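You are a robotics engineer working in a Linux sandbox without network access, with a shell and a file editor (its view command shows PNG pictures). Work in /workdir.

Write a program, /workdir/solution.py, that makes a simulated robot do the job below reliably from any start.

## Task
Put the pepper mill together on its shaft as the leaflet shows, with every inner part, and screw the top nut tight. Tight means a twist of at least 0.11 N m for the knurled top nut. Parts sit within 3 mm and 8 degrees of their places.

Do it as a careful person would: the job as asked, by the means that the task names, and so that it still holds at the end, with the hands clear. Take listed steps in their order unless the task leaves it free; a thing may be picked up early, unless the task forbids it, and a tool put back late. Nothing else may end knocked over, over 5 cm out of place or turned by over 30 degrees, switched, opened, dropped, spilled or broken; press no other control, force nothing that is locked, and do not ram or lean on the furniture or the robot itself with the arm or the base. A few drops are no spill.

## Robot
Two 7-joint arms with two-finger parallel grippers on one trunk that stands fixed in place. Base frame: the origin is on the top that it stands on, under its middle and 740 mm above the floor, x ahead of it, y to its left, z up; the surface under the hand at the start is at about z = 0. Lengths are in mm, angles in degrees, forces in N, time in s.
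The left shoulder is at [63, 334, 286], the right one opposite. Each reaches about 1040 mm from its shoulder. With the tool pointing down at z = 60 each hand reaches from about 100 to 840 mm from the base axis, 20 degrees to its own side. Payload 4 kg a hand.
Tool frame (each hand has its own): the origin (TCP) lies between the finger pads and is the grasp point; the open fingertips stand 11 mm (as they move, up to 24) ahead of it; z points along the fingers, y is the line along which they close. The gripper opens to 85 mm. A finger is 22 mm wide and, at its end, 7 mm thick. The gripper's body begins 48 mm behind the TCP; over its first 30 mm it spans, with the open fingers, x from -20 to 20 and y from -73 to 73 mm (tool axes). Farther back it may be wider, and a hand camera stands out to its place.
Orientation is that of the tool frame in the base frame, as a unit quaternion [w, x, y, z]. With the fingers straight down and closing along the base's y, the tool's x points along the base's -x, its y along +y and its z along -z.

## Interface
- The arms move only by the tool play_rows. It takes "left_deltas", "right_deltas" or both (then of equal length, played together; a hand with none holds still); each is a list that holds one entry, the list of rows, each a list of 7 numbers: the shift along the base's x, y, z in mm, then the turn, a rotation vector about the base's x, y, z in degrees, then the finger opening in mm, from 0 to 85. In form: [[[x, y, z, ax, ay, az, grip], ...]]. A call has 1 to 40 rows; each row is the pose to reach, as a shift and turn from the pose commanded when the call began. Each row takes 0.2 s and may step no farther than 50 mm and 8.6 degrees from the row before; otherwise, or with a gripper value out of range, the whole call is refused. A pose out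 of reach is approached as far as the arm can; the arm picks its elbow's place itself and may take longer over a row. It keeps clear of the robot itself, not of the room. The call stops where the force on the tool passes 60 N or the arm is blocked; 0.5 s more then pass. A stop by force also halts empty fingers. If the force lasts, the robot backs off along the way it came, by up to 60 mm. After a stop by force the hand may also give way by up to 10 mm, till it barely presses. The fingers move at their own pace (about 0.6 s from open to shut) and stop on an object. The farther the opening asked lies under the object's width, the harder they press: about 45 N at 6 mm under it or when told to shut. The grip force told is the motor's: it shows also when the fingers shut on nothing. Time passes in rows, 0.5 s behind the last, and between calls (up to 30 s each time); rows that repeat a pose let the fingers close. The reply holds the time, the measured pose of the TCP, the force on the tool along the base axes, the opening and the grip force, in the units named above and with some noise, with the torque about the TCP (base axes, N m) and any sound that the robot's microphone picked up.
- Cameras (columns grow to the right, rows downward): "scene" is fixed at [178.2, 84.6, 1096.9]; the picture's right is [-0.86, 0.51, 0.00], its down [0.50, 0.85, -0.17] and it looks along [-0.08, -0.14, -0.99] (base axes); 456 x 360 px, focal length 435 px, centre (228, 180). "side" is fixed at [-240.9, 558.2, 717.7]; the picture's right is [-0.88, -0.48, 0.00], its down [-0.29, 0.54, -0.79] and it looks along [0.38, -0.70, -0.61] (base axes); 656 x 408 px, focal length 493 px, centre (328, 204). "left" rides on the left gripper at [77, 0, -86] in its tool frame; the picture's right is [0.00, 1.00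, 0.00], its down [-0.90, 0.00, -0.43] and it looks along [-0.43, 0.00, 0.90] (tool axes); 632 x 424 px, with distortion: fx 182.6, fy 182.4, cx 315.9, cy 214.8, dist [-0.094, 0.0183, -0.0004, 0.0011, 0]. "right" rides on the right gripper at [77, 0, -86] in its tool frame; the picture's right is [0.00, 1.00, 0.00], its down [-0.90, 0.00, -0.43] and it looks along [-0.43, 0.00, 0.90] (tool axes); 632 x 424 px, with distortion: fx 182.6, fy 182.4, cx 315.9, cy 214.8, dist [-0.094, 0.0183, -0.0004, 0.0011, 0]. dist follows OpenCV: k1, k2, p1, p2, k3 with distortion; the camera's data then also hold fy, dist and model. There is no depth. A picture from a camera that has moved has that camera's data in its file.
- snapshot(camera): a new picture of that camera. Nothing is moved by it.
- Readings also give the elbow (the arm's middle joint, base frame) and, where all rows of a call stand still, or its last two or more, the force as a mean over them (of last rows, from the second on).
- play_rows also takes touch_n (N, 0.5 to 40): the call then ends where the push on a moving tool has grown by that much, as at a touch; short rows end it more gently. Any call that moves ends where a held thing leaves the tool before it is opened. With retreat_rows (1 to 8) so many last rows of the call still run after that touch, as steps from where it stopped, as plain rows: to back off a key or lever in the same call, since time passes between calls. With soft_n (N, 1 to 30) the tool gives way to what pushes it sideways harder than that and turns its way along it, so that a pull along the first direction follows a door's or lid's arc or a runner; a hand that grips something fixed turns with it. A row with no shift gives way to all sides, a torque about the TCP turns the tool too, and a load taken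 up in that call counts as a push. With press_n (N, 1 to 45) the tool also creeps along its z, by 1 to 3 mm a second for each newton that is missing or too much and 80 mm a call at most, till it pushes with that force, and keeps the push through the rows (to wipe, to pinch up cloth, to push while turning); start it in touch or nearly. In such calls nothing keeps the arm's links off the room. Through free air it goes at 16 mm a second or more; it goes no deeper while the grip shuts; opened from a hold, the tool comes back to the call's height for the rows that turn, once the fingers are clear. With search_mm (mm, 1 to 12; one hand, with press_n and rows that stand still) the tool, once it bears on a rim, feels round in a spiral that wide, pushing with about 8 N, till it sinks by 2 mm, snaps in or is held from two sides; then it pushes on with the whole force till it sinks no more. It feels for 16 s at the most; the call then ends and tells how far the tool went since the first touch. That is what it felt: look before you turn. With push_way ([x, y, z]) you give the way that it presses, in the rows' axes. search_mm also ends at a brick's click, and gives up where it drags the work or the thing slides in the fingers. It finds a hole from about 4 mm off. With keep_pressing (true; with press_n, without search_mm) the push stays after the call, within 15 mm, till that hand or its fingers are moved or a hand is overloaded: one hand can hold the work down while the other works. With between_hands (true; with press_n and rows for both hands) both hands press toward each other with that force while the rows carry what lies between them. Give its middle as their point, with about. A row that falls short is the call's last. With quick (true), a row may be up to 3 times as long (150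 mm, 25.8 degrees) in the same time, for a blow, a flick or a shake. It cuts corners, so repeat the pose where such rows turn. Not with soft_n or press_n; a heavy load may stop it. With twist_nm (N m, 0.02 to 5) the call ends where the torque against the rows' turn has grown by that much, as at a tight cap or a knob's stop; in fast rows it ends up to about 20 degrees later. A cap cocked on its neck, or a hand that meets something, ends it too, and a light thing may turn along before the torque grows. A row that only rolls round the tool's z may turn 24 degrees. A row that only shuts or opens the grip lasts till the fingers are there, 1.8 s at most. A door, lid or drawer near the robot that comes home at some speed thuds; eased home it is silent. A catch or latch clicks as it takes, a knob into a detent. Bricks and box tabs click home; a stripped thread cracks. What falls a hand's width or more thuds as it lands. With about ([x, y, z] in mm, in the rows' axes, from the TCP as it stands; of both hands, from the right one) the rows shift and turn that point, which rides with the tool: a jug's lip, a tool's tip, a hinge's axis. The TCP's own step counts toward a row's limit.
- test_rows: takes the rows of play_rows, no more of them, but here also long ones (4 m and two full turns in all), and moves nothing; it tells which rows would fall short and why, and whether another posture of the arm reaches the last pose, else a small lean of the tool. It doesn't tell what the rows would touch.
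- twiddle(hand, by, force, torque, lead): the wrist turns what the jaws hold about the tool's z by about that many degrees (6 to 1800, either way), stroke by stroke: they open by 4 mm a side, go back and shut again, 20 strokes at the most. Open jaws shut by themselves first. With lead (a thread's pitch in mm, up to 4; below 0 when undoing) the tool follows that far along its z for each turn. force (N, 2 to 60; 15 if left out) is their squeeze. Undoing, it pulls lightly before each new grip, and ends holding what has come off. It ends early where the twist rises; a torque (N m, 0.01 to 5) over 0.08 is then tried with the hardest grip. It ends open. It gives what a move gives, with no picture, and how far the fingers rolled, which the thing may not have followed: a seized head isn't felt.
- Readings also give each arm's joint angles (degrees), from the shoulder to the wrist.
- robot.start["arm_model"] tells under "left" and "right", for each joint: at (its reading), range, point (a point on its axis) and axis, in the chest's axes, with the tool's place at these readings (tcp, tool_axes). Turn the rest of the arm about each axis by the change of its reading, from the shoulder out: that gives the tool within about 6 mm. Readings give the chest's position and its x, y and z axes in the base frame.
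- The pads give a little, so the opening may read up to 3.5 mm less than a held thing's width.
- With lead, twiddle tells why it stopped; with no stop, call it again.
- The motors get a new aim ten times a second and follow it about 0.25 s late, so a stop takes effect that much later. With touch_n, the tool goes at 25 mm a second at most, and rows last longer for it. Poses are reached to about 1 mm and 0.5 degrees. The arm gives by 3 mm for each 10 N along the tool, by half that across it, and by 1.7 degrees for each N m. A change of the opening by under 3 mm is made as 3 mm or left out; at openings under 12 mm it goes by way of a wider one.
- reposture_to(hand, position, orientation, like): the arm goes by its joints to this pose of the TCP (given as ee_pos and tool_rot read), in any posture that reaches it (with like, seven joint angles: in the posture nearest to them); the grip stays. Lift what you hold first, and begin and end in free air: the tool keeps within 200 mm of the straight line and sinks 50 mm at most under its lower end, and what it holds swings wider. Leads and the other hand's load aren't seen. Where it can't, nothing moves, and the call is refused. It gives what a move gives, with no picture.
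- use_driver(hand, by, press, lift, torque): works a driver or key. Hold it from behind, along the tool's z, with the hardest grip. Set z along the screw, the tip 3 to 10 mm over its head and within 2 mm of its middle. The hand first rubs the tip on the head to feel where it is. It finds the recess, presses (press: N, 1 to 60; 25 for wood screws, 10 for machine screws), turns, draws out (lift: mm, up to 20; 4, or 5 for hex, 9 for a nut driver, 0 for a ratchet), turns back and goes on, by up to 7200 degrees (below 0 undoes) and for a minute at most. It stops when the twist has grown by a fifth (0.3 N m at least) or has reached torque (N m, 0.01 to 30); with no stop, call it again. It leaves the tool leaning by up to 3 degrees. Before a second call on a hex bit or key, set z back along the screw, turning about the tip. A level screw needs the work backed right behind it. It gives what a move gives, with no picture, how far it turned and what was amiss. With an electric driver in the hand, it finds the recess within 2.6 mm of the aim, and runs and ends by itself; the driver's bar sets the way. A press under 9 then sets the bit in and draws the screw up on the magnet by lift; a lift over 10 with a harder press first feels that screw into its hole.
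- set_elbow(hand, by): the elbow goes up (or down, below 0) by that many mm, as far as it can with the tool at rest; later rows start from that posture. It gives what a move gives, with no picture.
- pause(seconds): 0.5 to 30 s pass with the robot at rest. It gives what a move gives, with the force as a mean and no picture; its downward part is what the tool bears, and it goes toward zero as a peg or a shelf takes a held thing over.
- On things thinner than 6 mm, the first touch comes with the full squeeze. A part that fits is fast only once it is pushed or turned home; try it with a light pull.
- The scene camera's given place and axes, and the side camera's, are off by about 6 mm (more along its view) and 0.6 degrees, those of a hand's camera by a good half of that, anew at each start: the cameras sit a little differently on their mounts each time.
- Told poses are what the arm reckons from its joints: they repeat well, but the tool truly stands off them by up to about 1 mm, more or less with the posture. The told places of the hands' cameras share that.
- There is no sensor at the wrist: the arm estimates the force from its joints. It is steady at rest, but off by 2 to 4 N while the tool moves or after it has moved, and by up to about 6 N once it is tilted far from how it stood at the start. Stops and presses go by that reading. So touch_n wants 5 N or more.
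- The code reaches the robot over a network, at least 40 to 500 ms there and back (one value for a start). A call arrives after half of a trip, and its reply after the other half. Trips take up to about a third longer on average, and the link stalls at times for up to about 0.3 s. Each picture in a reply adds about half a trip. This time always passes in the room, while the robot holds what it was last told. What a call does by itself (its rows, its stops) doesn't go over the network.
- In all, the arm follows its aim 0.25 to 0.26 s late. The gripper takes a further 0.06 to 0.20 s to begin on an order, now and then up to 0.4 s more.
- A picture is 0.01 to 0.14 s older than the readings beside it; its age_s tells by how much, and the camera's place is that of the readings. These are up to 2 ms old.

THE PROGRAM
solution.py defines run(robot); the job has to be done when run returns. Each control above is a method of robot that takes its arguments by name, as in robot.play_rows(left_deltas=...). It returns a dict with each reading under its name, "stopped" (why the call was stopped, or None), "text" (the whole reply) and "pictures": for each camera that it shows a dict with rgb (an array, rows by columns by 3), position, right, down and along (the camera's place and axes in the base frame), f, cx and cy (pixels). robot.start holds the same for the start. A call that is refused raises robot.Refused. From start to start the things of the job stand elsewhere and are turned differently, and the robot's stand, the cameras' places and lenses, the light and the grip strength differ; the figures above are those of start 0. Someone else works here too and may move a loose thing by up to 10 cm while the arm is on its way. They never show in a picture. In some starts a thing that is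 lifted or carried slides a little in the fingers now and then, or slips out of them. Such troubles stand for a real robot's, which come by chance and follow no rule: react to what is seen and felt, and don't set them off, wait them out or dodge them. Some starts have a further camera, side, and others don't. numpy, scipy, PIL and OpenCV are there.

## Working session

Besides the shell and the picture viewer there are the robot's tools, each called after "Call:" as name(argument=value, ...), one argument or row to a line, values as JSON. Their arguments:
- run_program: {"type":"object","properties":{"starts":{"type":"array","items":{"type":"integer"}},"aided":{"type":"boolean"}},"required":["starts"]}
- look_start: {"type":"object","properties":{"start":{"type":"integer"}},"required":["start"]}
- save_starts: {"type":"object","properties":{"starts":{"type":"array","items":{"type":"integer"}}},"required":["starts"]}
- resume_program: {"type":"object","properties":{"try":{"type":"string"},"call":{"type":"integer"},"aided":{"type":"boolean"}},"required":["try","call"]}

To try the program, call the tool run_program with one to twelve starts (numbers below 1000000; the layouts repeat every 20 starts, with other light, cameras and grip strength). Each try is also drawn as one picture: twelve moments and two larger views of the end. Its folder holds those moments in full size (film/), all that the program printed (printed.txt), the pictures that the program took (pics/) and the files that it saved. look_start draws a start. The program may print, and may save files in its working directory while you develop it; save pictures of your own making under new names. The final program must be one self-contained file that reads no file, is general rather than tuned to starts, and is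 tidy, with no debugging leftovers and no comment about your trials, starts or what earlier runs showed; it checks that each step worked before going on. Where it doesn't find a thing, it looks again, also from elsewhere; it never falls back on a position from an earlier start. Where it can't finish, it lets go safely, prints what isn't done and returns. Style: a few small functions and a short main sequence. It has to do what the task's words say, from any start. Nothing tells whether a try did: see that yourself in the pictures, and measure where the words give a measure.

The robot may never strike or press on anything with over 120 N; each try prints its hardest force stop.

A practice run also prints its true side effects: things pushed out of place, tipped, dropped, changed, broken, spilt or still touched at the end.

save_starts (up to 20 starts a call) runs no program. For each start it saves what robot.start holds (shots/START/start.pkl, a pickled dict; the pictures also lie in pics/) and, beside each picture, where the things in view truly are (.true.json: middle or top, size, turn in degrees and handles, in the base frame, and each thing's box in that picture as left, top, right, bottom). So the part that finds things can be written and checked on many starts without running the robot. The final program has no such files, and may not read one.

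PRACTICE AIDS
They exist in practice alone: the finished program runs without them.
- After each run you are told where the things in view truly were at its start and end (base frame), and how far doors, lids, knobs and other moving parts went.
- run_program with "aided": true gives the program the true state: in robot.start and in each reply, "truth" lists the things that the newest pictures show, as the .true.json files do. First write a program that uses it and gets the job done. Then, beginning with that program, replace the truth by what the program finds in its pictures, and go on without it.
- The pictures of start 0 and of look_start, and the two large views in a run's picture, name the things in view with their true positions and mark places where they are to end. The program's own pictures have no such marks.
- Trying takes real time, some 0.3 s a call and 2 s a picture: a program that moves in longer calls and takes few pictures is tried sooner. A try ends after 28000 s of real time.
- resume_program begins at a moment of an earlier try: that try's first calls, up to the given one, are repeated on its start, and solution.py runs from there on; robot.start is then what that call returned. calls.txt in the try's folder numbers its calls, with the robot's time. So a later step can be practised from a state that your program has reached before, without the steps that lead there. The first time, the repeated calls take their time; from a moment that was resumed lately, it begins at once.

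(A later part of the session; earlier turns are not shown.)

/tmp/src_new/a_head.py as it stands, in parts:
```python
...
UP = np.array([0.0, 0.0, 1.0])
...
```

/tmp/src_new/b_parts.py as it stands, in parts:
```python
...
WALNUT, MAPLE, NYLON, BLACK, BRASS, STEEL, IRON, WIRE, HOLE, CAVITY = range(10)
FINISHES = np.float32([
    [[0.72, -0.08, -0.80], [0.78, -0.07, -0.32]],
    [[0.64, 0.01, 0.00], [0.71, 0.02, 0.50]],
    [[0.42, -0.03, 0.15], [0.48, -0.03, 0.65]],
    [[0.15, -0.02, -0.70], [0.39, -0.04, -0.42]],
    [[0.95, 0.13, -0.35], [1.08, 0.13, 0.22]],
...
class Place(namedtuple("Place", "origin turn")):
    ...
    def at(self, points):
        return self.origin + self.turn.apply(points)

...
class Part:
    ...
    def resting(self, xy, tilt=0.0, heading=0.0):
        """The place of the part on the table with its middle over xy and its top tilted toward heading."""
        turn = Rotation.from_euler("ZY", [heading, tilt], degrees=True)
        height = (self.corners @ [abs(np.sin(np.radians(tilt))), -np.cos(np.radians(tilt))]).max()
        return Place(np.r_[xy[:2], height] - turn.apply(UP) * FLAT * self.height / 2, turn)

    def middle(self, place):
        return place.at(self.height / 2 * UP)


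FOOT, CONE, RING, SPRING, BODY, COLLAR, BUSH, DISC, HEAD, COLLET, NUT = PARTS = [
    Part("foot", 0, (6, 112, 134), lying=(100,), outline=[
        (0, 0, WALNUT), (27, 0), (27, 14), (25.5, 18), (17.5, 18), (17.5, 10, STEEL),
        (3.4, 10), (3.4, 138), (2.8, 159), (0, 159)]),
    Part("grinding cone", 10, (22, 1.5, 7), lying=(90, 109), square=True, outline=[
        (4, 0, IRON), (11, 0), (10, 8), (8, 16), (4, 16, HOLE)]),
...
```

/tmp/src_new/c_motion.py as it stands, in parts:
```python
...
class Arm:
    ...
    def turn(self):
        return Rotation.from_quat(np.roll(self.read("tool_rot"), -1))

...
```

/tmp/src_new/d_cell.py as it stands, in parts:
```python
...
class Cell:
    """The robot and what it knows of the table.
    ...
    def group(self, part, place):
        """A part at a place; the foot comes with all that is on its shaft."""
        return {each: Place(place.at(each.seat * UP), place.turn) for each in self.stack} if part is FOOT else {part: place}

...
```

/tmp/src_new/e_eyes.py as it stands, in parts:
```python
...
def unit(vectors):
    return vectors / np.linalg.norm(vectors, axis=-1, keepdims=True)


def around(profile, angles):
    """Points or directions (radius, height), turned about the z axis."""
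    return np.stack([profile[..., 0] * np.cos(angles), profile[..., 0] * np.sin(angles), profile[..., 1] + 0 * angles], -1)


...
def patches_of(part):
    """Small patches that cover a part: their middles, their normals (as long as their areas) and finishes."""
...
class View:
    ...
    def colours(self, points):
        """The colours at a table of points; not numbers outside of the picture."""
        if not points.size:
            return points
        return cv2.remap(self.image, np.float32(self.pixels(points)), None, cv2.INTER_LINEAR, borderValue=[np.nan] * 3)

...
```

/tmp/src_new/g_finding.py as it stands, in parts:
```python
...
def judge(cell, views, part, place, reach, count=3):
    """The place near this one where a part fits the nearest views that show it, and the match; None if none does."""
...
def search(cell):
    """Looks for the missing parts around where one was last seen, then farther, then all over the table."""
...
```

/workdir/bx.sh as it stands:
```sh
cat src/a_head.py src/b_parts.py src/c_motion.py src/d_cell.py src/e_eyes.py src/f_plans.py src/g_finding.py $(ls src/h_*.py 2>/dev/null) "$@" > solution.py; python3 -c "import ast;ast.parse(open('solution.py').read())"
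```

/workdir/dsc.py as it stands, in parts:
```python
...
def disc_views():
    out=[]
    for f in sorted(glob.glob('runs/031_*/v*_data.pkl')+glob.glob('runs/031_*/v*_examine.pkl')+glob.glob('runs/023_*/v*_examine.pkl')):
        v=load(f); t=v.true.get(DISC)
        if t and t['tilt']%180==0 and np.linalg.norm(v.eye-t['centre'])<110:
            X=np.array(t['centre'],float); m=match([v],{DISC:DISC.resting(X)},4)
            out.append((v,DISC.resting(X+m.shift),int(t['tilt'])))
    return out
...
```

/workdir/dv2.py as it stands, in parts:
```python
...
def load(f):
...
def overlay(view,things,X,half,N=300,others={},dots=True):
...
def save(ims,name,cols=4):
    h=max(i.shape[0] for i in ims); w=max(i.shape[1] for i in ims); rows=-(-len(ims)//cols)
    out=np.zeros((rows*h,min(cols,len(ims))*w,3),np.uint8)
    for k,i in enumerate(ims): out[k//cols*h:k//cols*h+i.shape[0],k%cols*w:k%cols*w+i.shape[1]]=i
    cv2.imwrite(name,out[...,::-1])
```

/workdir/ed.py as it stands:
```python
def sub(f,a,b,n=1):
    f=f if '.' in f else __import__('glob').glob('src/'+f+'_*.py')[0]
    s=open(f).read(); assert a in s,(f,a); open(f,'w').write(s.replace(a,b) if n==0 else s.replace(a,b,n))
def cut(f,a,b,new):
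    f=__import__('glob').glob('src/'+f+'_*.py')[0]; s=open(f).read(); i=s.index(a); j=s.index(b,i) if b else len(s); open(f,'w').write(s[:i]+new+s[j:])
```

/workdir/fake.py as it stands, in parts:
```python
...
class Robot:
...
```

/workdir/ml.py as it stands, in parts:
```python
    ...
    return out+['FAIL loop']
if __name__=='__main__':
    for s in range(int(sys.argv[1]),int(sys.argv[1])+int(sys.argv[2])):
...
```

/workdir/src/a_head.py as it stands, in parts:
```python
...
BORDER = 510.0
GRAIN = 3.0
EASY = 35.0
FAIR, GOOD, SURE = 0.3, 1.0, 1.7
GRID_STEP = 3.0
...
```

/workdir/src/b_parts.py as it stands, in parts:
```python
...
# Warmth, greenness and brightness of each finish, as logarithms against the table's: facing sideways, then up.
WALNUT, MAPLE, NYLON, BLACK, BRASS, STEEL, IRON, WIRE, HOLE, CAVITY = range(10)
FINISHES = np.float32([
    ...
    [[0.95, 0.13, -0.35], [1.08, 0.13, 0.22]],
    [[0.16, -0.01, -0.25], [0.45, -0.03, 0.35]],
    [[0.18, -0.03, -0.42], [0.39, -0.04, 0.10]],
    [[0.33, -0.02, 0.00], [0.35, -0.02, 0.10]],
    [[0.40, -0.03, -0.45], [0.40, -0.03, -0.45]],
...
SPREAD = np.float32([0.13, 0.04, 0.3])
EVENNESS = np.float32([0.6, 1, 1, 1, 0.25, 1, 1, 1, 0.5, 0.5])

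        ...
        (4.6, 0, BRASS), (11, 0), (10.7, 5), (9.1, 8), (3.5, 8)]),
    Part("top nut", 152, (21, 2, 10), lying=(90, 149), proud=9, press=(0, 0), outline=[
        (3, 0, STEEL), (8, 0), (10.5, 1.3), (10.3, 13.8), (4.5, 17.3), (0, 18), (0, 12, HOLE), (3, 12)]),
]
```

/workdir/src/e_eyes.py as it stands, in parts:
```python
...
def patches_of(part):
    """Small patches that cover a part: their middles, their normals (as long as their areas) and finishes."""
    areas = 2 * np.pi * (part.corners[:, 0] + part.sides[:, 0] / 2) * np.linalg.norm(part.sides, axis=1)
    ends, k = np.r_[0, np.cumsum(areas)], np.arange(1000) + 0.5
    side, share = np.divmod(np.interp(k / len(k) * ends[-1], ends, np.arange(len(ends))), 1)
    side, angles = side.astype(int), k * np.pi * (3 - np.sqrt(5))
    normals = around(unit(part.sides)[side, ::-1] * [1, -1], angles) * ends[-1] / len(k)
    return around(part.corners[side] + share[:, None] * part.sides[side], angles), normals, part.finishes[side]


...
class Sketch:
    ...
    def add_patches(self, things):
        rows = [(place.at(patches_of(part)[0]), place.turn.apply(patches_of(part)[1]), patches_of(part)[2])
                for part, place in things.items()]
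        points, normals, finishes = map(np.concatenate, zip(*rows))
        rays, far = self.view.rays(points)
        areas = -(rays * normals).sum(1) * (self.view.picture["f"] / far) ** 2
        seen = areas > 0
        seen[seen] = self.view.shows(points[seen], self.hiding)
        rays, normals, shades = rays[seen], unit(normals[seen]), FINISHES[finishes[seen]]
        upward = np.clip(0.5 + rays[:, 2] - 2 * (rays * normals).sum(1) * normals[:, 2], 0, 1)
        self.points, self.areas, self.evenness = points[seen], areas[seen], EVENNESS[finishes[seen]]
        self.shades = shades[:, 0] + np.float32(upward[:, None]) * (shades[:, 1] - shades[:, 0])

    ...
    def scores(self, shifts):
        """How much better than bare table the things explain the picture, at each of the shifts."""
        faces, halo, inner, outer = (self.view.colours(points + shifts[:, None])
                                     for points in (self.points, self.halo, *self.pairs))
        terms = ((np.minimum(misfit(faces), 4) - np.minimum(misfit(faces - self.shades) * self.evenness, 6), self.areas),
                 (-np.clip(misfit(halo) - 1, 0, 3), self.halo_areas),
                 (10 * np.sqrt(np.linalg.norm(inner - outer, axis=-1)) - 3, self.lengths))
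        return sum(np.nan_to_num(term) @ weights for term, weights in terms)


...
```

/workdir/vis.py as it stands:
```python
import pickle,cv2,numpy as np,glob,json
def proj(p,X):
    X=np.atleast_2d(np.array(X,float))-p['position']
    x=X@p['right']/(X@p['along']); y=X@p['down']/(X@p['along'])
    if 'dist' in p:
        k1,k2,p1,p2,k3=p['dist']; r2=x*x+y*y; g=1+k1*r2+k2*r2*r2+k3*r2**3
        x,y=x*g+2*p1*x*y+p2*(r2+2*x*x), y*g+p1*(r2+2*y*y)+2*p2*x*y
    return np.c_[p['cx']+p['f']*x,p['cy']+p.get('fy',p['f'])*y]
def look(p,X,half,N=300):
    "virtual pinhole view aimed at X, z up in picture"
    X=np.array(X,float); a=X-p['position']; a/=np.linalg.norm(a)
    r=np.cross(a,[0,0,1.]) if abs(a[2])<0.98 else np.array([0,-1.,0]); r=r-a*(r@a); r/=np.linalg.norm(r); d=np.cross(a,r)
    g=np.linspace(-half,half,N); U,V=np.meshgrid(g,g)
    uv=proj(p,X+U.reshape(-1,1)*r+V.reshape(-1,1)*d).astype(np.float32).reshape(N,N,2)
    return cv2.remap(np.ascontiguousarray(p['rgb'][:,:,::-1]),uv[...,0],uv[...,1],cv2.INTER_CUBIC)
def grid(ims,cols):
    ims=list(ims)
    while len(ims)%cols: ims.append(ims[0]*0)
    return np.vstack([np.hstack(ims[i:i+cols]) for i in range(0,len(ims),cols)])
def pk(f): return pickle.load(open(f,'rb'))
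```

```bash
cd /workdir && sh bx.sh x_dev.py x11.py && cat nv3.py dv2.py
```

```text
from dv2 import *
import json
from PIL import Image
ims=[]
d='runs/051_start119/pics/'
c=Cell(Robot(119)); c.fallen={NUT}
for f in sorted(glob.glob(d+'*_left.json')+glob.glob(d+'*_right.json')):
    n=int(os.path.basename(f)[:3])
    if n<385: continue
    j=json.load(open(f)); p=np.array(j['position'])
    if p[2]<75 and n in(482,486,541,595,645,702,756,809,862,918,922,969):
        j={k:np.array(v) if isinstance(v,list) else v for k,v in j.items()}; j['rgb']=np.array(Image.open(f[:-4]+'png').convert('RGB'))
        v=View(j,np.array([[0,0,-999.,1]])); a=j['along']; X=p*FLAT+unit(a*FLAT)*27
        S={}
        for t in (0,180,90,149):
            b=max(((judge(c,[v],NUT,NUT.resting(X,t,h),8),h) for h in (range(0,360,20) if t%180 else [0])),key=lambda x:x[0][1].score if x[0][1] else -1e9); S[t]=b
        print(n,{t:(round(b[0][1].quality,2),round(b[0][1].score),b[1]) for t,b in S.items()})
        for t in (0,90):
            pl=S[t][0][0]; im=overlay(v,{NUT:pl},NUT.middle(S[90][0][0]),20,N=210); cv2.putText(im,'%d t%d'%(n,t),(3,14),0,0.45,(255,255,0)); ims.append(im)
save(ims[:36],'a.png',6)
import pickle,sys,time,glob,os,numpy as np
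exec(''.join(open(f).read() for f in ['src/a_head.py','src/b_parts.py','src/c_motion.py','src/d_cell.py','src/e_eyes.py','src/f_plans.py','src/g_finding.py']+sorted(glob.glob('src/h_*.py'))))
from vis import pk,grid,look as zoom
np.set_printoptions(suppress=True,precision=2,linewidth=170)
BY={p.name:p for p in PARTS}
def PL(p): return Place(p[0],Rotation.from_quat(p[1]))
def load(f):
    d=pickle.load(open(f,'rb')); d['picture']['rgb']=cv2.imdecode(d['picture']['rgb'],1)
    v=View(d['picture'],d['blockers'],d['mount']); v.d=d; v.f=f
    v.places={BY[n]:PL(p) for n,p in d['places'].items()}
    v.true={}
    for t in d['truth'] or []:
        for part in PARTS:
            if t['name'].split()[-1]==part.name.split()[-1] and abs(t['centre'][1])<480: v.true[part]=t
    return v
def overlay(view,things,X,half,N=300,others={},dots=True):
    p=dict(view.picture); p['position']=view.eye; p['right'],p['down'],p['along']=view.axes.T
    im=zoom(p,X,half,N)[...,::-1]; im=np.ascontiguousarray((255*(im/255.)**0.7).astype(np.uint8)); a=unit(X-view.eye)
    if not things or not dots: return im
    sk=Sketch(view,things,others,True)
    r=np.cross(a,[0,0,1.]) if abs(a[2])<0.98 else np.array([0,-1.,0]); r=r-a*(r@a); r/=np.linalg.norm(r); d=np.cross(a,r)
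    P=(sk.pairs[0]+sk.pairs[1])/2-view.eye; P=P/(P@a)[:,None]*np.linalg.norm(X-view.eye)
    for u,v in np.c_[P@r,P@d]/half*(N-1)/2+(N-1)/2: cv2.circle(im,(int(u*16),int(v*16)),10,(0,255,0),-1,cv2.LINE_AA,4)
    return im
class Robot:
    class Refused(Exception): pass
    def __init__(s,k): s.start=pickle.load(open(f'shots/{k%20}/start.pkl','rb'))
def save(ims,name,cols=4):
    h=max(i.shape[0] for i in ims); w=max(i.shape[1] for i in ims); rows=-(-len(ims)//cols)
    out=np.zeros((rows*h,min(cols,len(ims))*w,3),np.uint8)
    for k,i in enumerate(ims): out[k//cols*h:k//cols*h+i.shape[0],k%cols*w:k%cols*w+i.shape[1]]=i
    cv2.imwrite(name,out[...,::-1])
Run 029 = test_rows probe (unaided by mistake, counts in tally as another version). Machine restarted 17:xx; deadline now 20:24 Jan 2
POLE leans back: x=-0.265(z-90), r15. Robot's own check needs ~+22mm at arm bases.
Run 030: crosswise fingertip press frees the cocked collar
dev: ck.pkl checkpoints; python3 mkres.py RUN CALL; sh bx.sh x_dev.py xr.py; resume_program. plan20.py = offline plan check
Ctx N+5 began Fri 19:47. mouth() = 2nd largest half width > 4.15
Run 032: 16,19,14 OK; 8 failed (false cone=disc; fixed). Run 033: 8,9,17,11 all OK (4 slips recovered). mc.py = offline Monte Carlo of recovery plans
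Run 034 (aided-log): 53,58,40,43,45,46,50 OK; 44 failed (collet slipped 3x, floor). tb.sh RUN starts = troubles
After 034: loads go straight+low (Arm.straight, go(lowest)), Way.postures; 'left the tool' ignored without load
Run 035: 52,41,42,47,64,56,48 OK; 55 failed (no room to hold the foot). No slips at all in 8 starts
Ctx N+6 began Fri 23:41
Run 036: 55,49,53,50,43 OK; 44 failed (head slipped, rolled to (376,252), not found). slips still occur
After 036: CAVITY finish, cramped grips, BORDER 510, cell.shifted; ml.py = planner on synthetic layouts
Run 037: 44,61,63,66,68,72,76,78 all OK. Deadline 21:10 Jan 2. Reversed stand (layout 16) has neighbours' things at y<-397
```

Call:
run_program(
  starts=[119,103,46,72,88],
  aided=true,
)

```text
start 119: the program ran to its end; ended at 804 s after 312 calls; force stops 0; side effects: none; picture: runs/053_start119/film.png
truly, at the start (base frame, mm): pepper mill foot middle [246.0, 61.0, 80.0], turned -81.0 degrees; grinding cone middle [89.0, 14.0, 8.0], turned 100.0 degrees; grinding ring middle [110.0, -155.0, 9.0], turned 42.0 degrees; mill spring middle [304.0, -49.0, 9.0], turned -55.0 degrees; mill body middle [53.0, -229.0, 46.0], turned 155.0 degrees; maple collar middle [164.0, -15.0, 5.0], turned -123.0 degrees; guide bush middle [147.0, -289.0, 9.0], turned -147.0 degrees; drive disc middle [119.0, 138.0, 5.0], turned -16.0 degrees; mill head middle [278.0, 196.0, 20.0], turned -143.0 degrees; brass collet middle [257.0, -21.0, 4.0], turned 66.0 degrees; knurled top nut middle [195.0, -351.0, 9.0], turned -11.0 degrees; leaflet middle [501.0, -52.0, 133.0], turned -93.0 degrees; blackwood handle middle [300.0, -690.0, 40.0], turned 90.0 degrees; purpleheart handle middle [300.0, -780.0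, 40.0], turned 90.0 degrees; padauk handle middle [210.0, -690.0, 40.0], turned 90.0 degrees; boxwood handle middle [210.0, -780.0, 40.0], turned 90.0 degrees
truly, at the end (base frame, mm):

start 103: the program ran to its end; ended at 780 s after 314 calls; force stops 0; side effects: none; picture: runs/053_start103/film.png
truly, at the start (base frame, mm): pepper mill foot middle [308.0, -213.0, 80.0], turned -57.0 degrees; grinding cone middle [247.0, 93.0, 8.0], turned 99.0 degrees; grinding ring middle [48.0, 187.0, 9.0], turned -152.0 degrees; mill spring middle [94.0, 246.0, 9.0], turned 153.0 degrees; mill body middle [198.0, -133.0, 46.0], turned 170.0 degrees; maple collar middle [153.0, 358.0, 5.0], turned 148.0 degrees; guide bush middle [281.0, -290.0, 9.0], turned -8.0 degrees; drive disc middle [309.0, -85.0, 5.0], turned 24.0 degrees; mill head middle [94.0, -16.0, 20.0], turned -26.0 degrees; brass collet middle [134.0, -282.0, 4.0], turned -128.0 degrees; knurled top nut middle [81.0, -163.0, 9.0], turned 60.0 degrees; leaflet middle [486.0, -48.0, 133.0], turned -97.0 degrees; blackwood handle middle [300.0, -690.0, 40.0], turned 90.0 degrees; purpleheart handle middle [300.0, -780.0, 40.0], turned 90.0 degrees; padauk handle middle [210.0, -690.0, 40.0], turned 90.0 degrees; boxwood handle middle [210.0, -780.0, 40.0], turned 90.0 degrees
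truly, at the end (base frame, mm): pepper mill foot middle [308.0, -213.0, 80.0], turned -57.0 degrees; grinding cone middle [247.0, 93.0, 8.0], turned 99.0 degrees; grinding ring middle [48.0, 187.0, 9.0], turned -152.0 degrees; mill spring middle [94.0, 246.0, 9.0], turned 153.0 degrees; mill body middle [198.0, -133.0, 46.0], turned 170.0 degrees; maple collar middle [153.0, 358.0, 5.0], turned 148.0 degrees; guide bush middle [281.0, -290.0, 9.0], turned -8.0 degrees; drive disc middle [309.0, -85.0, 5.0], turned 24.0 degrees; mill head middle [94.0, -16.0, 20.0], turned -26.0 degrees; brass collet middle [134.0, -282.0, 4.0], turned -128.0 degrees; knurled top nut middle [272.0, 28.0, 10.0], turned -123.0 degrees; leaflet middle [486.0, -48.0, 133.0], turned -97.0 degrees; walnut spindle middle [260.0, 605.0, 57.0], turned 90.0 degrees; walnut spindle middle [260.0, 655.0, 57.0], turned 90.0 degrees; walnut spindle middle [260.0, 555.0, 57.0], turned 90.0 degrees; walnut spindle middle [260.0, 705.0, 57.0], turned 90.0 degrees

start 46: the program ran to its end; ended at 1017 s after 363 calls; force stops 0; side effects: none; picture: runs/053_start46/film.png
truly, at the start (base frame, mm): pepper mill foot middle [278.0, 43.0, 80.0], turned 63.0 degrees; grinding cone middle [204.0, -48.0, 8.0], turned 4.0 degrees; grinding ring middle [281.0, -53.0, 9.0], turned 162.0 degrees; mill body middle [91.0, -61.0, 46.0], turned 16.0 degrees; maple collar middle [174.0, -142.0, 5.0], turned 102.0 degrees; guide bush middle [287.0, -249.0, 9.0], turned -130.0 degrees; drive disc middle [39.0, 130.0, 5.0], turned -14.0 degrees; mill head middle [189.0, 353.0, 20.0], turned -144.0 degrees; brass collet middle [89.0, -196.0, 4.0], turned -57.0 degrees; knurled top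 nut middle [283.0, -153.0, 9.0], turned -42.0 degrees; leaflet middle [468.0, 34.0, 133.0], turned -96.0 degrees
truly, at the end (base frame, mm):

start 72: the program ran to its end; ended at 741 s after 237 calls; force stops 0; side effects: none; picture: runs/053_start72/film.png
truly, at the start (base frame, mm): pepper mill foot middle [132.0, 139.0, 80.0], turned -31.0 degrees; grinding cone middle [124.0, 215.0, 8.0], turned -98.0 degrees; grinding ring middle [229.0, 150.0, 9.0], turned 170.0 degrees; mill spring middle [324.0, 33.0, 9.0], turned 138.0 degrees; mill body middle [185.0, -278.0, 46.0], turned -82.0 degrees; maple collar middle [274.0, 258.0, 5.0], turned -88.0 degrees; guide bush middle [157.0, -190.0, 9.0], turned 175.0 degrees; drive disc middle [218.0, 47.0, 5.0], turned 17.0 degrees; mill head middle [220.0, -87.0, 20.0], turned 178.0 degrees; brass collet middle [210.0, -8.0, 4.0], turned 39.0 degrees; knurled top nut middle [119.0, 46.0, 9.0], turned 58.0 degrees; leaflet middle [484.0, -28.0, 133.0], turned -93.0 degrees
truly, at the end (base frame, mm):

start 88: the program ran to its end; ended at 818 s after 313 calls; force stops 0; side effects: none; picture: runs/053_start88/film.png
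truly, at the start (base frame, mm): pepper mill foot middle [192.0, -182.0, 80.0], turned 111.0 degrees; grinding cone middle [98.0, 409.0, 8.0], turned 141.0 degrees; grinding ring middle [203.0, -51.0, 9.0], turned 84.0 degrees; mill spring middle [154.0, 53.0, 9.0], turned 92.0 degrees; mill body middle [307.0, -48.0, 46.0], turned -162.0 degrees; maple collar middle [264.0, 71.0, 5.0], turned 10.0 degrees; guide bush middle [222.0, -253.0, 9.0], turned 153.0 degrees; drive disc middle [233.0, 153.0, 5.0], turned -131.0 degrees; mill head middle [104.0, 115.0, 20.0], turned 82.0 degrees; brass collet middle [101.0, -186.0, 4.0], turned 95.0 degrees; knurled top nut middle [101.0, -254.0, 9.0], turned 49.0 degrees; leaflet middle [500.0, -36.0, 133.0], turned -91.0 degrees; blackwood handle middle [300.0, -690.0, 40.0], turned 90.0 degrees; padauk handle middle [210.0, -690.0, 40.0], turned 90.0 degrees
truly, at the end (base frame, mm): pepper mill foot middle [192.0, -182.0, 80.0], turned 111.0 degrees; grinding cone middle [98.0, 409.0, 8.0], turned 141.0 degrees; grinding ring middle [203.0, -51.0, 9.0], turned 84.0 degrees; mill spring middle [154.0, 53.0, 9.0], turned 92.0 degrees; mill body middle [307.0, -48.0, 46.0], turned -162.0 degrees; maple collar middle [264.0, 71.0, 5.0], turned 10.0 degrees; guide bush middle [222.0, -253.0, 9.0], turned 153.0 degrees; drive disc middle [233.0, 153.0, 5.0], turned -131.0 degrees; mill head middle [104.0, 115.0, 20.0], turned 82.0 degrees; brass collet middle [101.0, -186.0, 4.0], turned 95.0 degrees; knurled top nut middle [138.0, -94.0, 11.0], turned 146.0 degrees; padauk handle middle [210.0, -690.0, 40.0], turned 90.0 degrees; leaflet middle [500.0, -36.0, 133.0], turned -91.0 degrees; boxwood handle middle [210.0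, -780.0, 40.0], turned 90.0 degrees; blackwood handle middle [300.0, -690.0, 40.0], turned 90.0 degrees
```

```bash
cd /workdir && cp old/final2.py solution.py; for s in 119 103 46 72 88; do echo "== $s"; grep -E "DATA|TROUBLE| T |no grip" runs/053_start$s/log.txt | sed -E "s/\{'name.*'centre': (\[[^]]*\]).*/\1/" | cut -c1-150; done
```

```text
== 119
 228.4 c81 DATA 178 90 90 -67 hint -60 got (0, 0) [212.0, -91.0, 11.0]
 303.4 c112 DATA 267 0 0 0 hint -109 got (0, 0) [245.0, -149.0, 9.0]
 401.1 c150 DATA 348 90 90 59 hint 60 got (149, -147) [248.0, -93.0, 11.0]
 467.3 c177 DATA 436 90 90 -90 hint -90 got (0, 0) [218.0, -88.0, 11.0]
 525.5 c203 DATA 500 90 90 -90 hint -90 got (0, 0) [215.0, -91.0, 11.0]
 583.5 c229 DATA 558 88 90 -88 hint -90 got (0, 0) [215.0, -91.0, 10.0]
 669.8 c261 DATA 628 90 90 -89 hint -90 got (0, 0) [214.0, -89.0, 11.0]
 732.8 c287 DATA 703 90 90 -75 hint -75 got (0, 0) [231.0, -91.0, 11.0]
 762.4 c298 TROUBLE in put_down : the top nut slipped out of the fingers
 762.4 c298 T the top nut slipped out of the fingers
 804.0 c312 DATA 762 90 90 -75 hint -75 got (180, 0) [231.0, -91.0, 11.0]
== 103
 149.3 c54 TROUBLE in take : the top nut is not between the fingers
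 149.3 c54 T the top nut is not between the fingers
 196.6 c70 DATA 149 0 0 0 hint 0 got (0, 0) [129.0, -189.0, 9.0]
 258.8 c97 DATA 228 0 0 0 hint 120 got (0, 0) [246.0, 0.0, 9.0]
 331.0 c125 DATA 291 149 149 105 hint 15 got (149, -162) [179.0, 108.0, 10.0]
 406.7 c155 DATA 364 122 149 -144 hint -165 got (0, 0) [165.0, 61.0, 11.0]
 489.2 c194 DATA 459 88 90 -161 hint -105 got (0, 0) [220.0, -51.0, 10.0]
 557.1 c224 DATA 522 90 90 -17 hint -105 got (149, -173) [245.0, 0.0, 11.0]
 640.3 c255 DATA 592 149 149 98 hint 15 got (149, 39) [171.0, 43.0, 10.0]
 715.3 c285 DATA 674 90 90 167 hint -165 got (0, 0) [173.0, 78.0, 11.0]
 780.0 c314 DATA 750 149 149 147 hint 150 got (149, 134) [272.0, 28.0, 10.0]
== 46
 157.5 c55 TROUBLE in take : the top nut is not between the fingers
 157.5 c55 T the top nut is not between the fingers
 273.8 c96 DATA 157 0 0 0 hint 0 got (0, 0) [239.0, -231.0, 9.0]
 377.1 c136 DATA 322 90 90 -66 hint -60 got (0, 0) [189.0, 32.0, 11.0]
 461.1 c166 DATA 414 90 90 -89 hint -90 got (0, 0) [186.0, 31.0, 11.0]
 559.6 c203 DATA 518 0 0 0 hint 152 got (0, 0) [187.0, 30.0, 9.0]
 659.0 c242 DATA 612 180 180 0 hint -60 got (180, 0) [193.0, 16.0, 9.0]
 771.1 c278 DATA 711 90 90 -165 hint -165 got (90, -169) [126.0, 73.0, 11.0]
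 859.4 c308 DATA 806 90 90 104 hint 105 got (90, 110) [186.0, 30.0, 11.0]
 964.1 c346 DATA 919 90 90 -76 hint -150 got (180, 0) [186.0, 30.0, 11.0]
 974.4 c350 TROUBLE in follow : the top nut is gone from its place
 974.4 c350 T the top nut is gone from its place
1016.8 c363 DATA 974 90 90 -76 hint -76 got (180, 0) [186.0, 30.0, 11.0]
== 72
 243.8 c79 DATA 191 90 90 -76 hint -60 got (0, 0) [254.0, 85.0, 11.0]
 351.6 c115 DATA 280 90 90 -76 hint -12 got (180, 0) [254.0, 85.0, 11.0]
 363.1 c120 TROUBLE in follow : the top nut is gone from its place
 363.1 c120 T the top nut is gone from its place
 409.7 c133 DATA 363 90 90 -76 hint -76 got (180, 0) [254.0, 85.0, 11.0]
 419.1 c137 TROUBLE in follow : the top nut is gone from its place
 419.1 c137 T the top nut is gone from its place
 471.5 c151 DATA 419 90 90 -76 hint -76 got (180, 0) [254.0, 85.0, 11.0]
 480.4 c155 TROUBLE in follow : the top nut is gone from its place
 480.4 c155 T the top nut is gone from its place
 525.9 c168 DATA 480 90 90 -76 hint -76 got (180, 0) [254.0, 85.0, 11.0]
 537.6 c173 TROUBLE in follow : the top nut is gone from its place
 537.6 c173 T the top nut is gone from its place
 581.6 c186 DATA 537 90 90 -76 hint -76 got (180, 0) [254.0, 85.0, 11.0]
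 591.1 c190 TROUBLE in follow : the top nut is gone from its place
 591.1 c190 T the top nut is gone from its place
 634.5 c203 DATA 591 90 90 -76 hint -76 got (180, 0) [254.0, 85.0, 11.0]
 643.7 c207 TROUBLE in follow : the top nut is gone from its place
 643.7 c207 T the top nut is gone from its place
 685.2 c220 DATA 643 90 90 -76 hint -76 got (180, 0) [254.0, 85.0, 11.0]
 694.1 c224 TROUBLE in follow : the top nut is gone from its place
 694.1 c224 T the top nut is gone from its place
 740.3 c237 DATA 694 90 90 -76 hint -76 got (180, 0) [254.0, 85.0, 11.0]
== 88
 225.4 c73 DATA 180 88 90 -121 hint 150 got (90, 148) [250.0, 6.0, 10.0]
 267.6 c94 TROUBLE in put_down : the top nut slipped out of the fingers
 267.6 c94 T the top nut slipped out of the fingers
 306.2 c111 DATA 267 149 149 -69 hint -121 got (149, -163) [316.0, 35.0, 10.0]
 381.3 c140 DATA 347 180 180 0 hint -49 got (180, 0) [250.0, -3.0, 9.0]
 443.9 c167 DATA 420 149 149 143 hint 59 got (149, 67) [199.0, 14.0, 10.0]
 528.7 c198 DATA 496 90 90 111 hint 150 got (149, -136) [178.0, 99.0, 11.0]
 598.7 c227 DATA 565 90 90 89 hint 90 got (0, 0) [200.0, 14.0, 11.0]
 666.9 c256 DATA 639 90 90 121 hint 120 got (90, 127) [244.0, 1.0, 11.0]
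 733.7 c285 DATA 706 90 90 121 hint 120 got (90, 125) [245.0, -1.0, 11.0]
 762.8 c297 TROUBLE in put_down : the top nut slipped out of the fingers
 762.8 c297 T the top nut slipped out of the fingers
 817.8 c313 DATA 762 90 90 56 hint 121 got (0, 0) [138.0, -94.0, 11.0]
```

```bash
cd /workdir && cat > nd.py <<'EOF'
from dv2 import *
import re
def cases():
    out=[]
    for s in (119,103,46,72,88):
        d=f'runs/053_start{s}/'; last=None
        for l in open(d+'log.txt'):
            if 'DATA' not in l: continue
            w=l.split(); t1=float(w[0]); t0=int(w[3]); tt=float(w[4]); hint=float(w[8])
            cen=np.array(eval(re.search(r"'centre': (\[[^]]*\])",l).group(1)))
            if last is not None and np.abs(cen-last).max()<0.5: continue
            last=cen
            fs=[f for f in sorted(glob.glob(d+'v*_examine.pkl')) if t0<=int(os.path.basename(f)[1:5])<=t1]
            out.append((s,t0,tt,cen,hint,fs))
    return out
if __name__=='__main__':
    ims=[]
    for k,(s,t0,tt,cen,hint,fs) in enumerate(cases()):
        print(k,s,t0,tt,cen,len(fs))
        for f in fs[-2:]:
            v=load(f); im=overlay(v,{},cen,17,N=190); cv2.putText(im,'%d t%d d%d'%(k,tt,np.linalg.norm(v.eye-cen)),(3,14),0,0.45,(255,255,0)); ims.append(im)
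    save(ims[:40],'a.png',8); save(ims[40:],'b.png',8)
EOF
python3 nd.py
```

```text
0 119 178 90.0 [212. -91.  11.] 2
1 119 267 0.0 [ 245. -149.    9.] 2
2 119 348 90.0 [248. -93.  11.] 2
3 119 436 90.0 [218. -88.  11.] 2
4 119 500 90.0 [215. -91.  11.] 2
5 119 558 88.0 [215. -91.  10.] 2
6 119 628 90.0 [214. -89.  11.] 2
7 119 703 90.0 [231. -91.  11.] 2
8 103 149 0.0 [ 129. -189.    9.] 2
9 103 228 0.0 [246.   0.   9.] 2
10 103 291 149.0 [179. 108.  10.] 2
11 103 364 122.0 [165.  61.  11.] 2
12 103 459 88.0 [220. -51.  10.] 2
13 103 522 90.0 [245.   0.  11.] 2
14 103 592 149.0 [171.  43.  10.] 2
15 103 674 90.0 [173.  78.  11.] 2
16 103 750 149.0 [272.  28.  10.] 2
17 46 157 0.0 [ 239. -231.    9.] 6
18 46 322 90.0 [189.  32.  11.] 2
19 46 414 90.0 [186.  31.  11.] 2
20 46 518 0.0 [187.  30.   9.] 2
21 46 612 180.0 [193.  16.   9.] 2
22 46 711 90.0 [126.  73.  11.] 2
23 46 806 90.0 [186.  30.  11.] 2
24 72 191 90.0 [254.  85.  11.] 2
25 88 180 88.0 [250.   6.  10.] 2
26 88 267 149.0 [316.  35.  10.] 2
27 88 347 180.0 [250.  -3.   9.] 2
28 88 420 149.0 [199.  14.  10.] 2
29 88 496 90.0 [178.  99.  11.] 2
30 88 565 90.0 [200.  14.  11.] 2
31 88 639 90.0 [244.   1.  11.] 2
32 88 706 90.0 [245.  -1.  11.] 2
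33 88 762 90.0 [138. -94.  11.] 2
```

View /workdir/a.png

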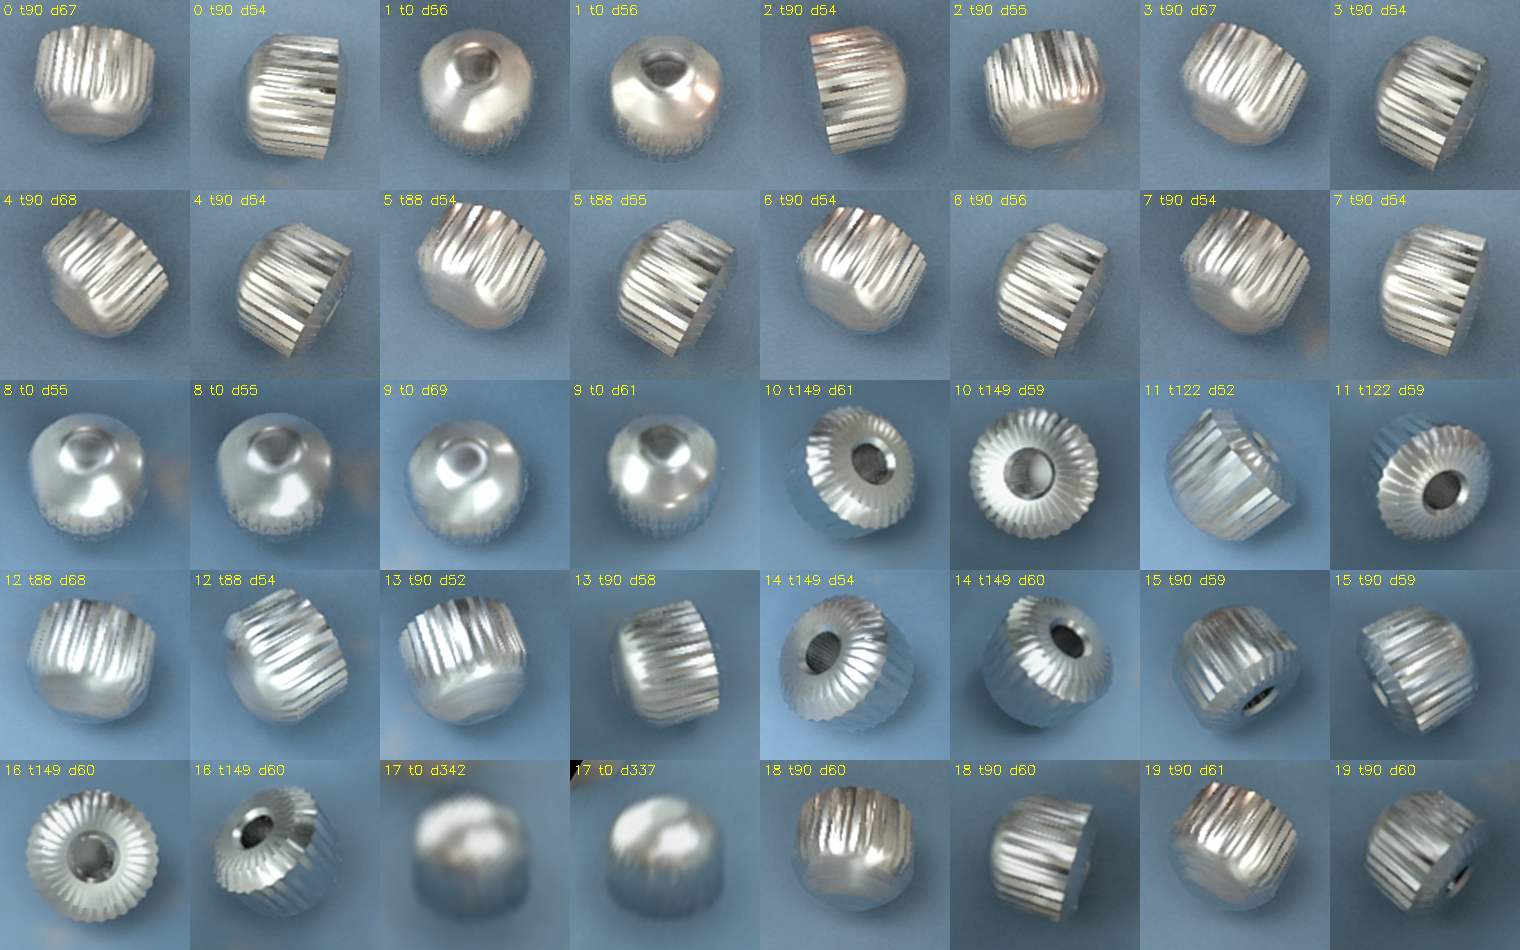

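```bash
cd /workdir && cat ed.py && cp -r src old/src_final2 && python3 - <<'EOF'
from ed import *
sub('b','WALNUT, MAPLE, NYLON, BLACK, BRASS, STEEL, IRON, WIRE, HOLE, CAVITY = range(10)','WALNUT, MAPLE, NYLON, BLACK, BRASS, STEEL, KNURL, IRON, WIRE, HOLE, CAVITY = range(11)')
sub('b','''    [[0.16, -0.01, -0.25], [0.45, -0.03, 0.35]],
''','''    [[0.16, -0.01, -0.25], [0.45, -0.03, 0.35]],
    [[0.16, -0.01, -0.25], [0.45, -0.03, 0.35]],
''')
sub('b','EVENNESS = np.float32([0.6, 1, 1, 1, 0.25, 1, 1, 1, 0.5, 0.5])','EVENNESS = np.float32([0.6, 1, 1, 1, 0.25, 1, 1, 1, 1, 0.5, 0.5])')
sub('b','''lying=(90, 149), proud=9, press=(0, 0), outline=[
        (3, 0, STEEL), (8, 0), (10.5, 1.3), (10.3, 13.8), (4.5, 17.3), (0, 18), (0, 12, HOLE), (3, 12)]),''','''lying=(90, 122, 149), proud=9, press=(0, 0), outline=[
        (3, 0, KNURL), (8, 0), (10.5, 1.3), (10.5, 12.2, STEEL), (8.7, 15.1), (4.5, 17.6), (0, 18), (0, 12, HOLE), (3, 12)]),''')
sub('e','''    """Small patches that cover a part: their middles, their normals (as long as their areas) and finishes."""''','''    """Small patches that cover a part: their middles, normals (as long as their areas), ways round the axis and finishes."""''')
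sub('e','''    return around(part.corners[side] + share[:, None] * part.sides[side], angles), normals, part.finishes[side]''',
'''    points = around(part.corners[side] + share[:, None] * part.sides[side], angles)
    return points, normals, unit(np.cross(UP, points)), part.finishes[side]''')
cut('e','        rows = [(place.at(patches_of(part)[0])','        rays, far = self.view.rays(points)','''        rows = [(place.at(points), place.turn.apply(normals), place.turn.apply(rounds), finishes)
                for part, place in things.items() for points, normals, rounds, finishes in [patches_of(part)]]
        points, normals, rounds, finishes = map(np.concatenate, zip(*rows))
''')
sub('e','''        rays, normals, shades = rays[seen], unit(normals[seen]), FINISHES[finishes[seen]]
''','''        ribbed = seen & (finishes == KNURL)
        self.ribs = [points[ribbed] + step * way[ribbed] for way in (rounds, np.cross(unit(normals), rounds)) for step in (-RIB, RIB)]
        self.rib_areas = areas[ribbed]
        rays, normals, shades = rays[seen], unit(normals[seen]), FINISHES[finishes[seen]]
''')
sub('e','''                 (10 * np.sqrt(np.linalg.norm(inner - outer, axis=-1)) - 3, self.lengths))''','''                 (10 * np.sqrt(np.linalg.norm(inner - outer, axis=-1)) - 3, self.lengths),
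                 (RIBW * (np.abs(left - right) - np.abs(low - high)), self.rib_areas))''')
sub('e','''        terms = ((np.minimum''','''        left, right, low, high = (self.view.colours(points + shifts[:, None])[..., 2] for points in self.ribs)
        terms = ((np.minimum''')
sub('a','GRAIN = 3.0\n','GRAIN = 3.0\nRIB, RIBW = 0.45, 20\n')
EOF
cat > nd2.py <<'EOF'
from nd import *
import nd,dv2
from multiprocessing import Pool
C=cases(); cell=Cell(Robot(119)); cell.fallen={NUT}
def ev(k):
    s,t0,tt,cen,hint,fs=C[k]; vs=[load(f) for f in fs[-2:]]; out={}
    for t in (0,180,*NUT.lying):
        def tr(h):
            r=[judge(cell,[v],NUT,NUT.resting(cen+[1.5,-1,0],t,h),6) for v in vs]
            return np.mean([x[1].score for x in r]),np.mean([x[1].quality for x in r]),h,[x[0] for x in r]
        b=max((tr(h) for h in (range(0,360,20) if t%180 else [0])),key=lambda x:x[0])
        for st in (8,3) if t%180 else (): b=max((tr(b[2]+d*st) for d in (-1,0,1)),key=lambda x:x[0])
        out[t]=b
    return out
if __name__=='__main__':
    for a in sys.argv[1:]: exec(a,dv2.__dict__)
    R=Pool(os.cpu_count()).map(ev,range(len(C))); ims=[]; bad=0
    for k,o in enumerate(R):
        t=max(o,key=lambda t:o[t][0]); ok=abs(t-C[k][2])<5; bad+=not ok
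        print(k,C[k][2],'hint',C[k][4],'->',t,o[t][2],'q %.2f'%o[t][1],{a:round(b[0]/o[t][0],2) for a,b in o.items()},'' if ok else 'BAD')
        for f,p in zip(C[k][5][-2:],o[t][3]):
            im=overlay(load(f),{NUT:p},NUT.middle(p),17,N=190); cv2.putText(im,'%d t%d>%d'%(k,C[k][2],t),(3,14),0,0.45,(255,255,0)); ims.append(im)
    print('bad',bad); save(ims[:40],'a.png',8); save(ims[40:],'b.png',8)
EOF
nproc; time OMP_NUM_THREADS=1 python3 nd2.py
```

```text
def sub(f,a,b,n=1):
    f=f if '.' in f else __import__('glob').glob('src/'+f+'_*.py')[0]
    s=open(f).read(); assert a in s,(f,a); open(f,'w').write(s.replace(a,b) if n==0 else s.replace(a,b,n))
def cut(f,a,b,new):
    f=__import__('glob').glob('src/'+f+'_*.py')[0]; s=open(f).read(); i=s.index(a); j=s.index(b,i) if b else len(s); open(f,'w').write(s[:i]+new+s[j:])
2multiprocessing.pool.RemoteTraceback: 
"""
Traceback (most recent call last):
  File "/workdir/nd2.py", line 11, in ev
    b=max((tr(h) for h in (range(0,360,20) if t%180 else [0])),key=lambda x:x[0])
  File "/workdir/nd2.py", line 11, in <genexpr>
    b=max((tr(h) for h in (range(0,360,20) if t%180 else [0])),key=lambda x:x[0])
           ~~^^^
  File "/workdir/nd2.py", line 10, in tr
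    return np.mean([x[1].score for x in r]),np.mean([x[1].quality for x in r]),h,[x[0] for x in r]
                    ^^^^^^^^^^
AttributeError: 'NoneType' object has no attribute 'score'
"""

The above exception was the direct cause of the following exception:

Traceback (most recent call last):
  File "/workdir/nd2.py", line 17, in <module>
    R=Pool(os.cpu_count()).map(ev,range(len(C))); ims=[]; bad=0
AttributeError: 'NoneType' object has no attribute 'score'

real	0m40.596s
user	1m17.424s
sys	0m0.377s
```

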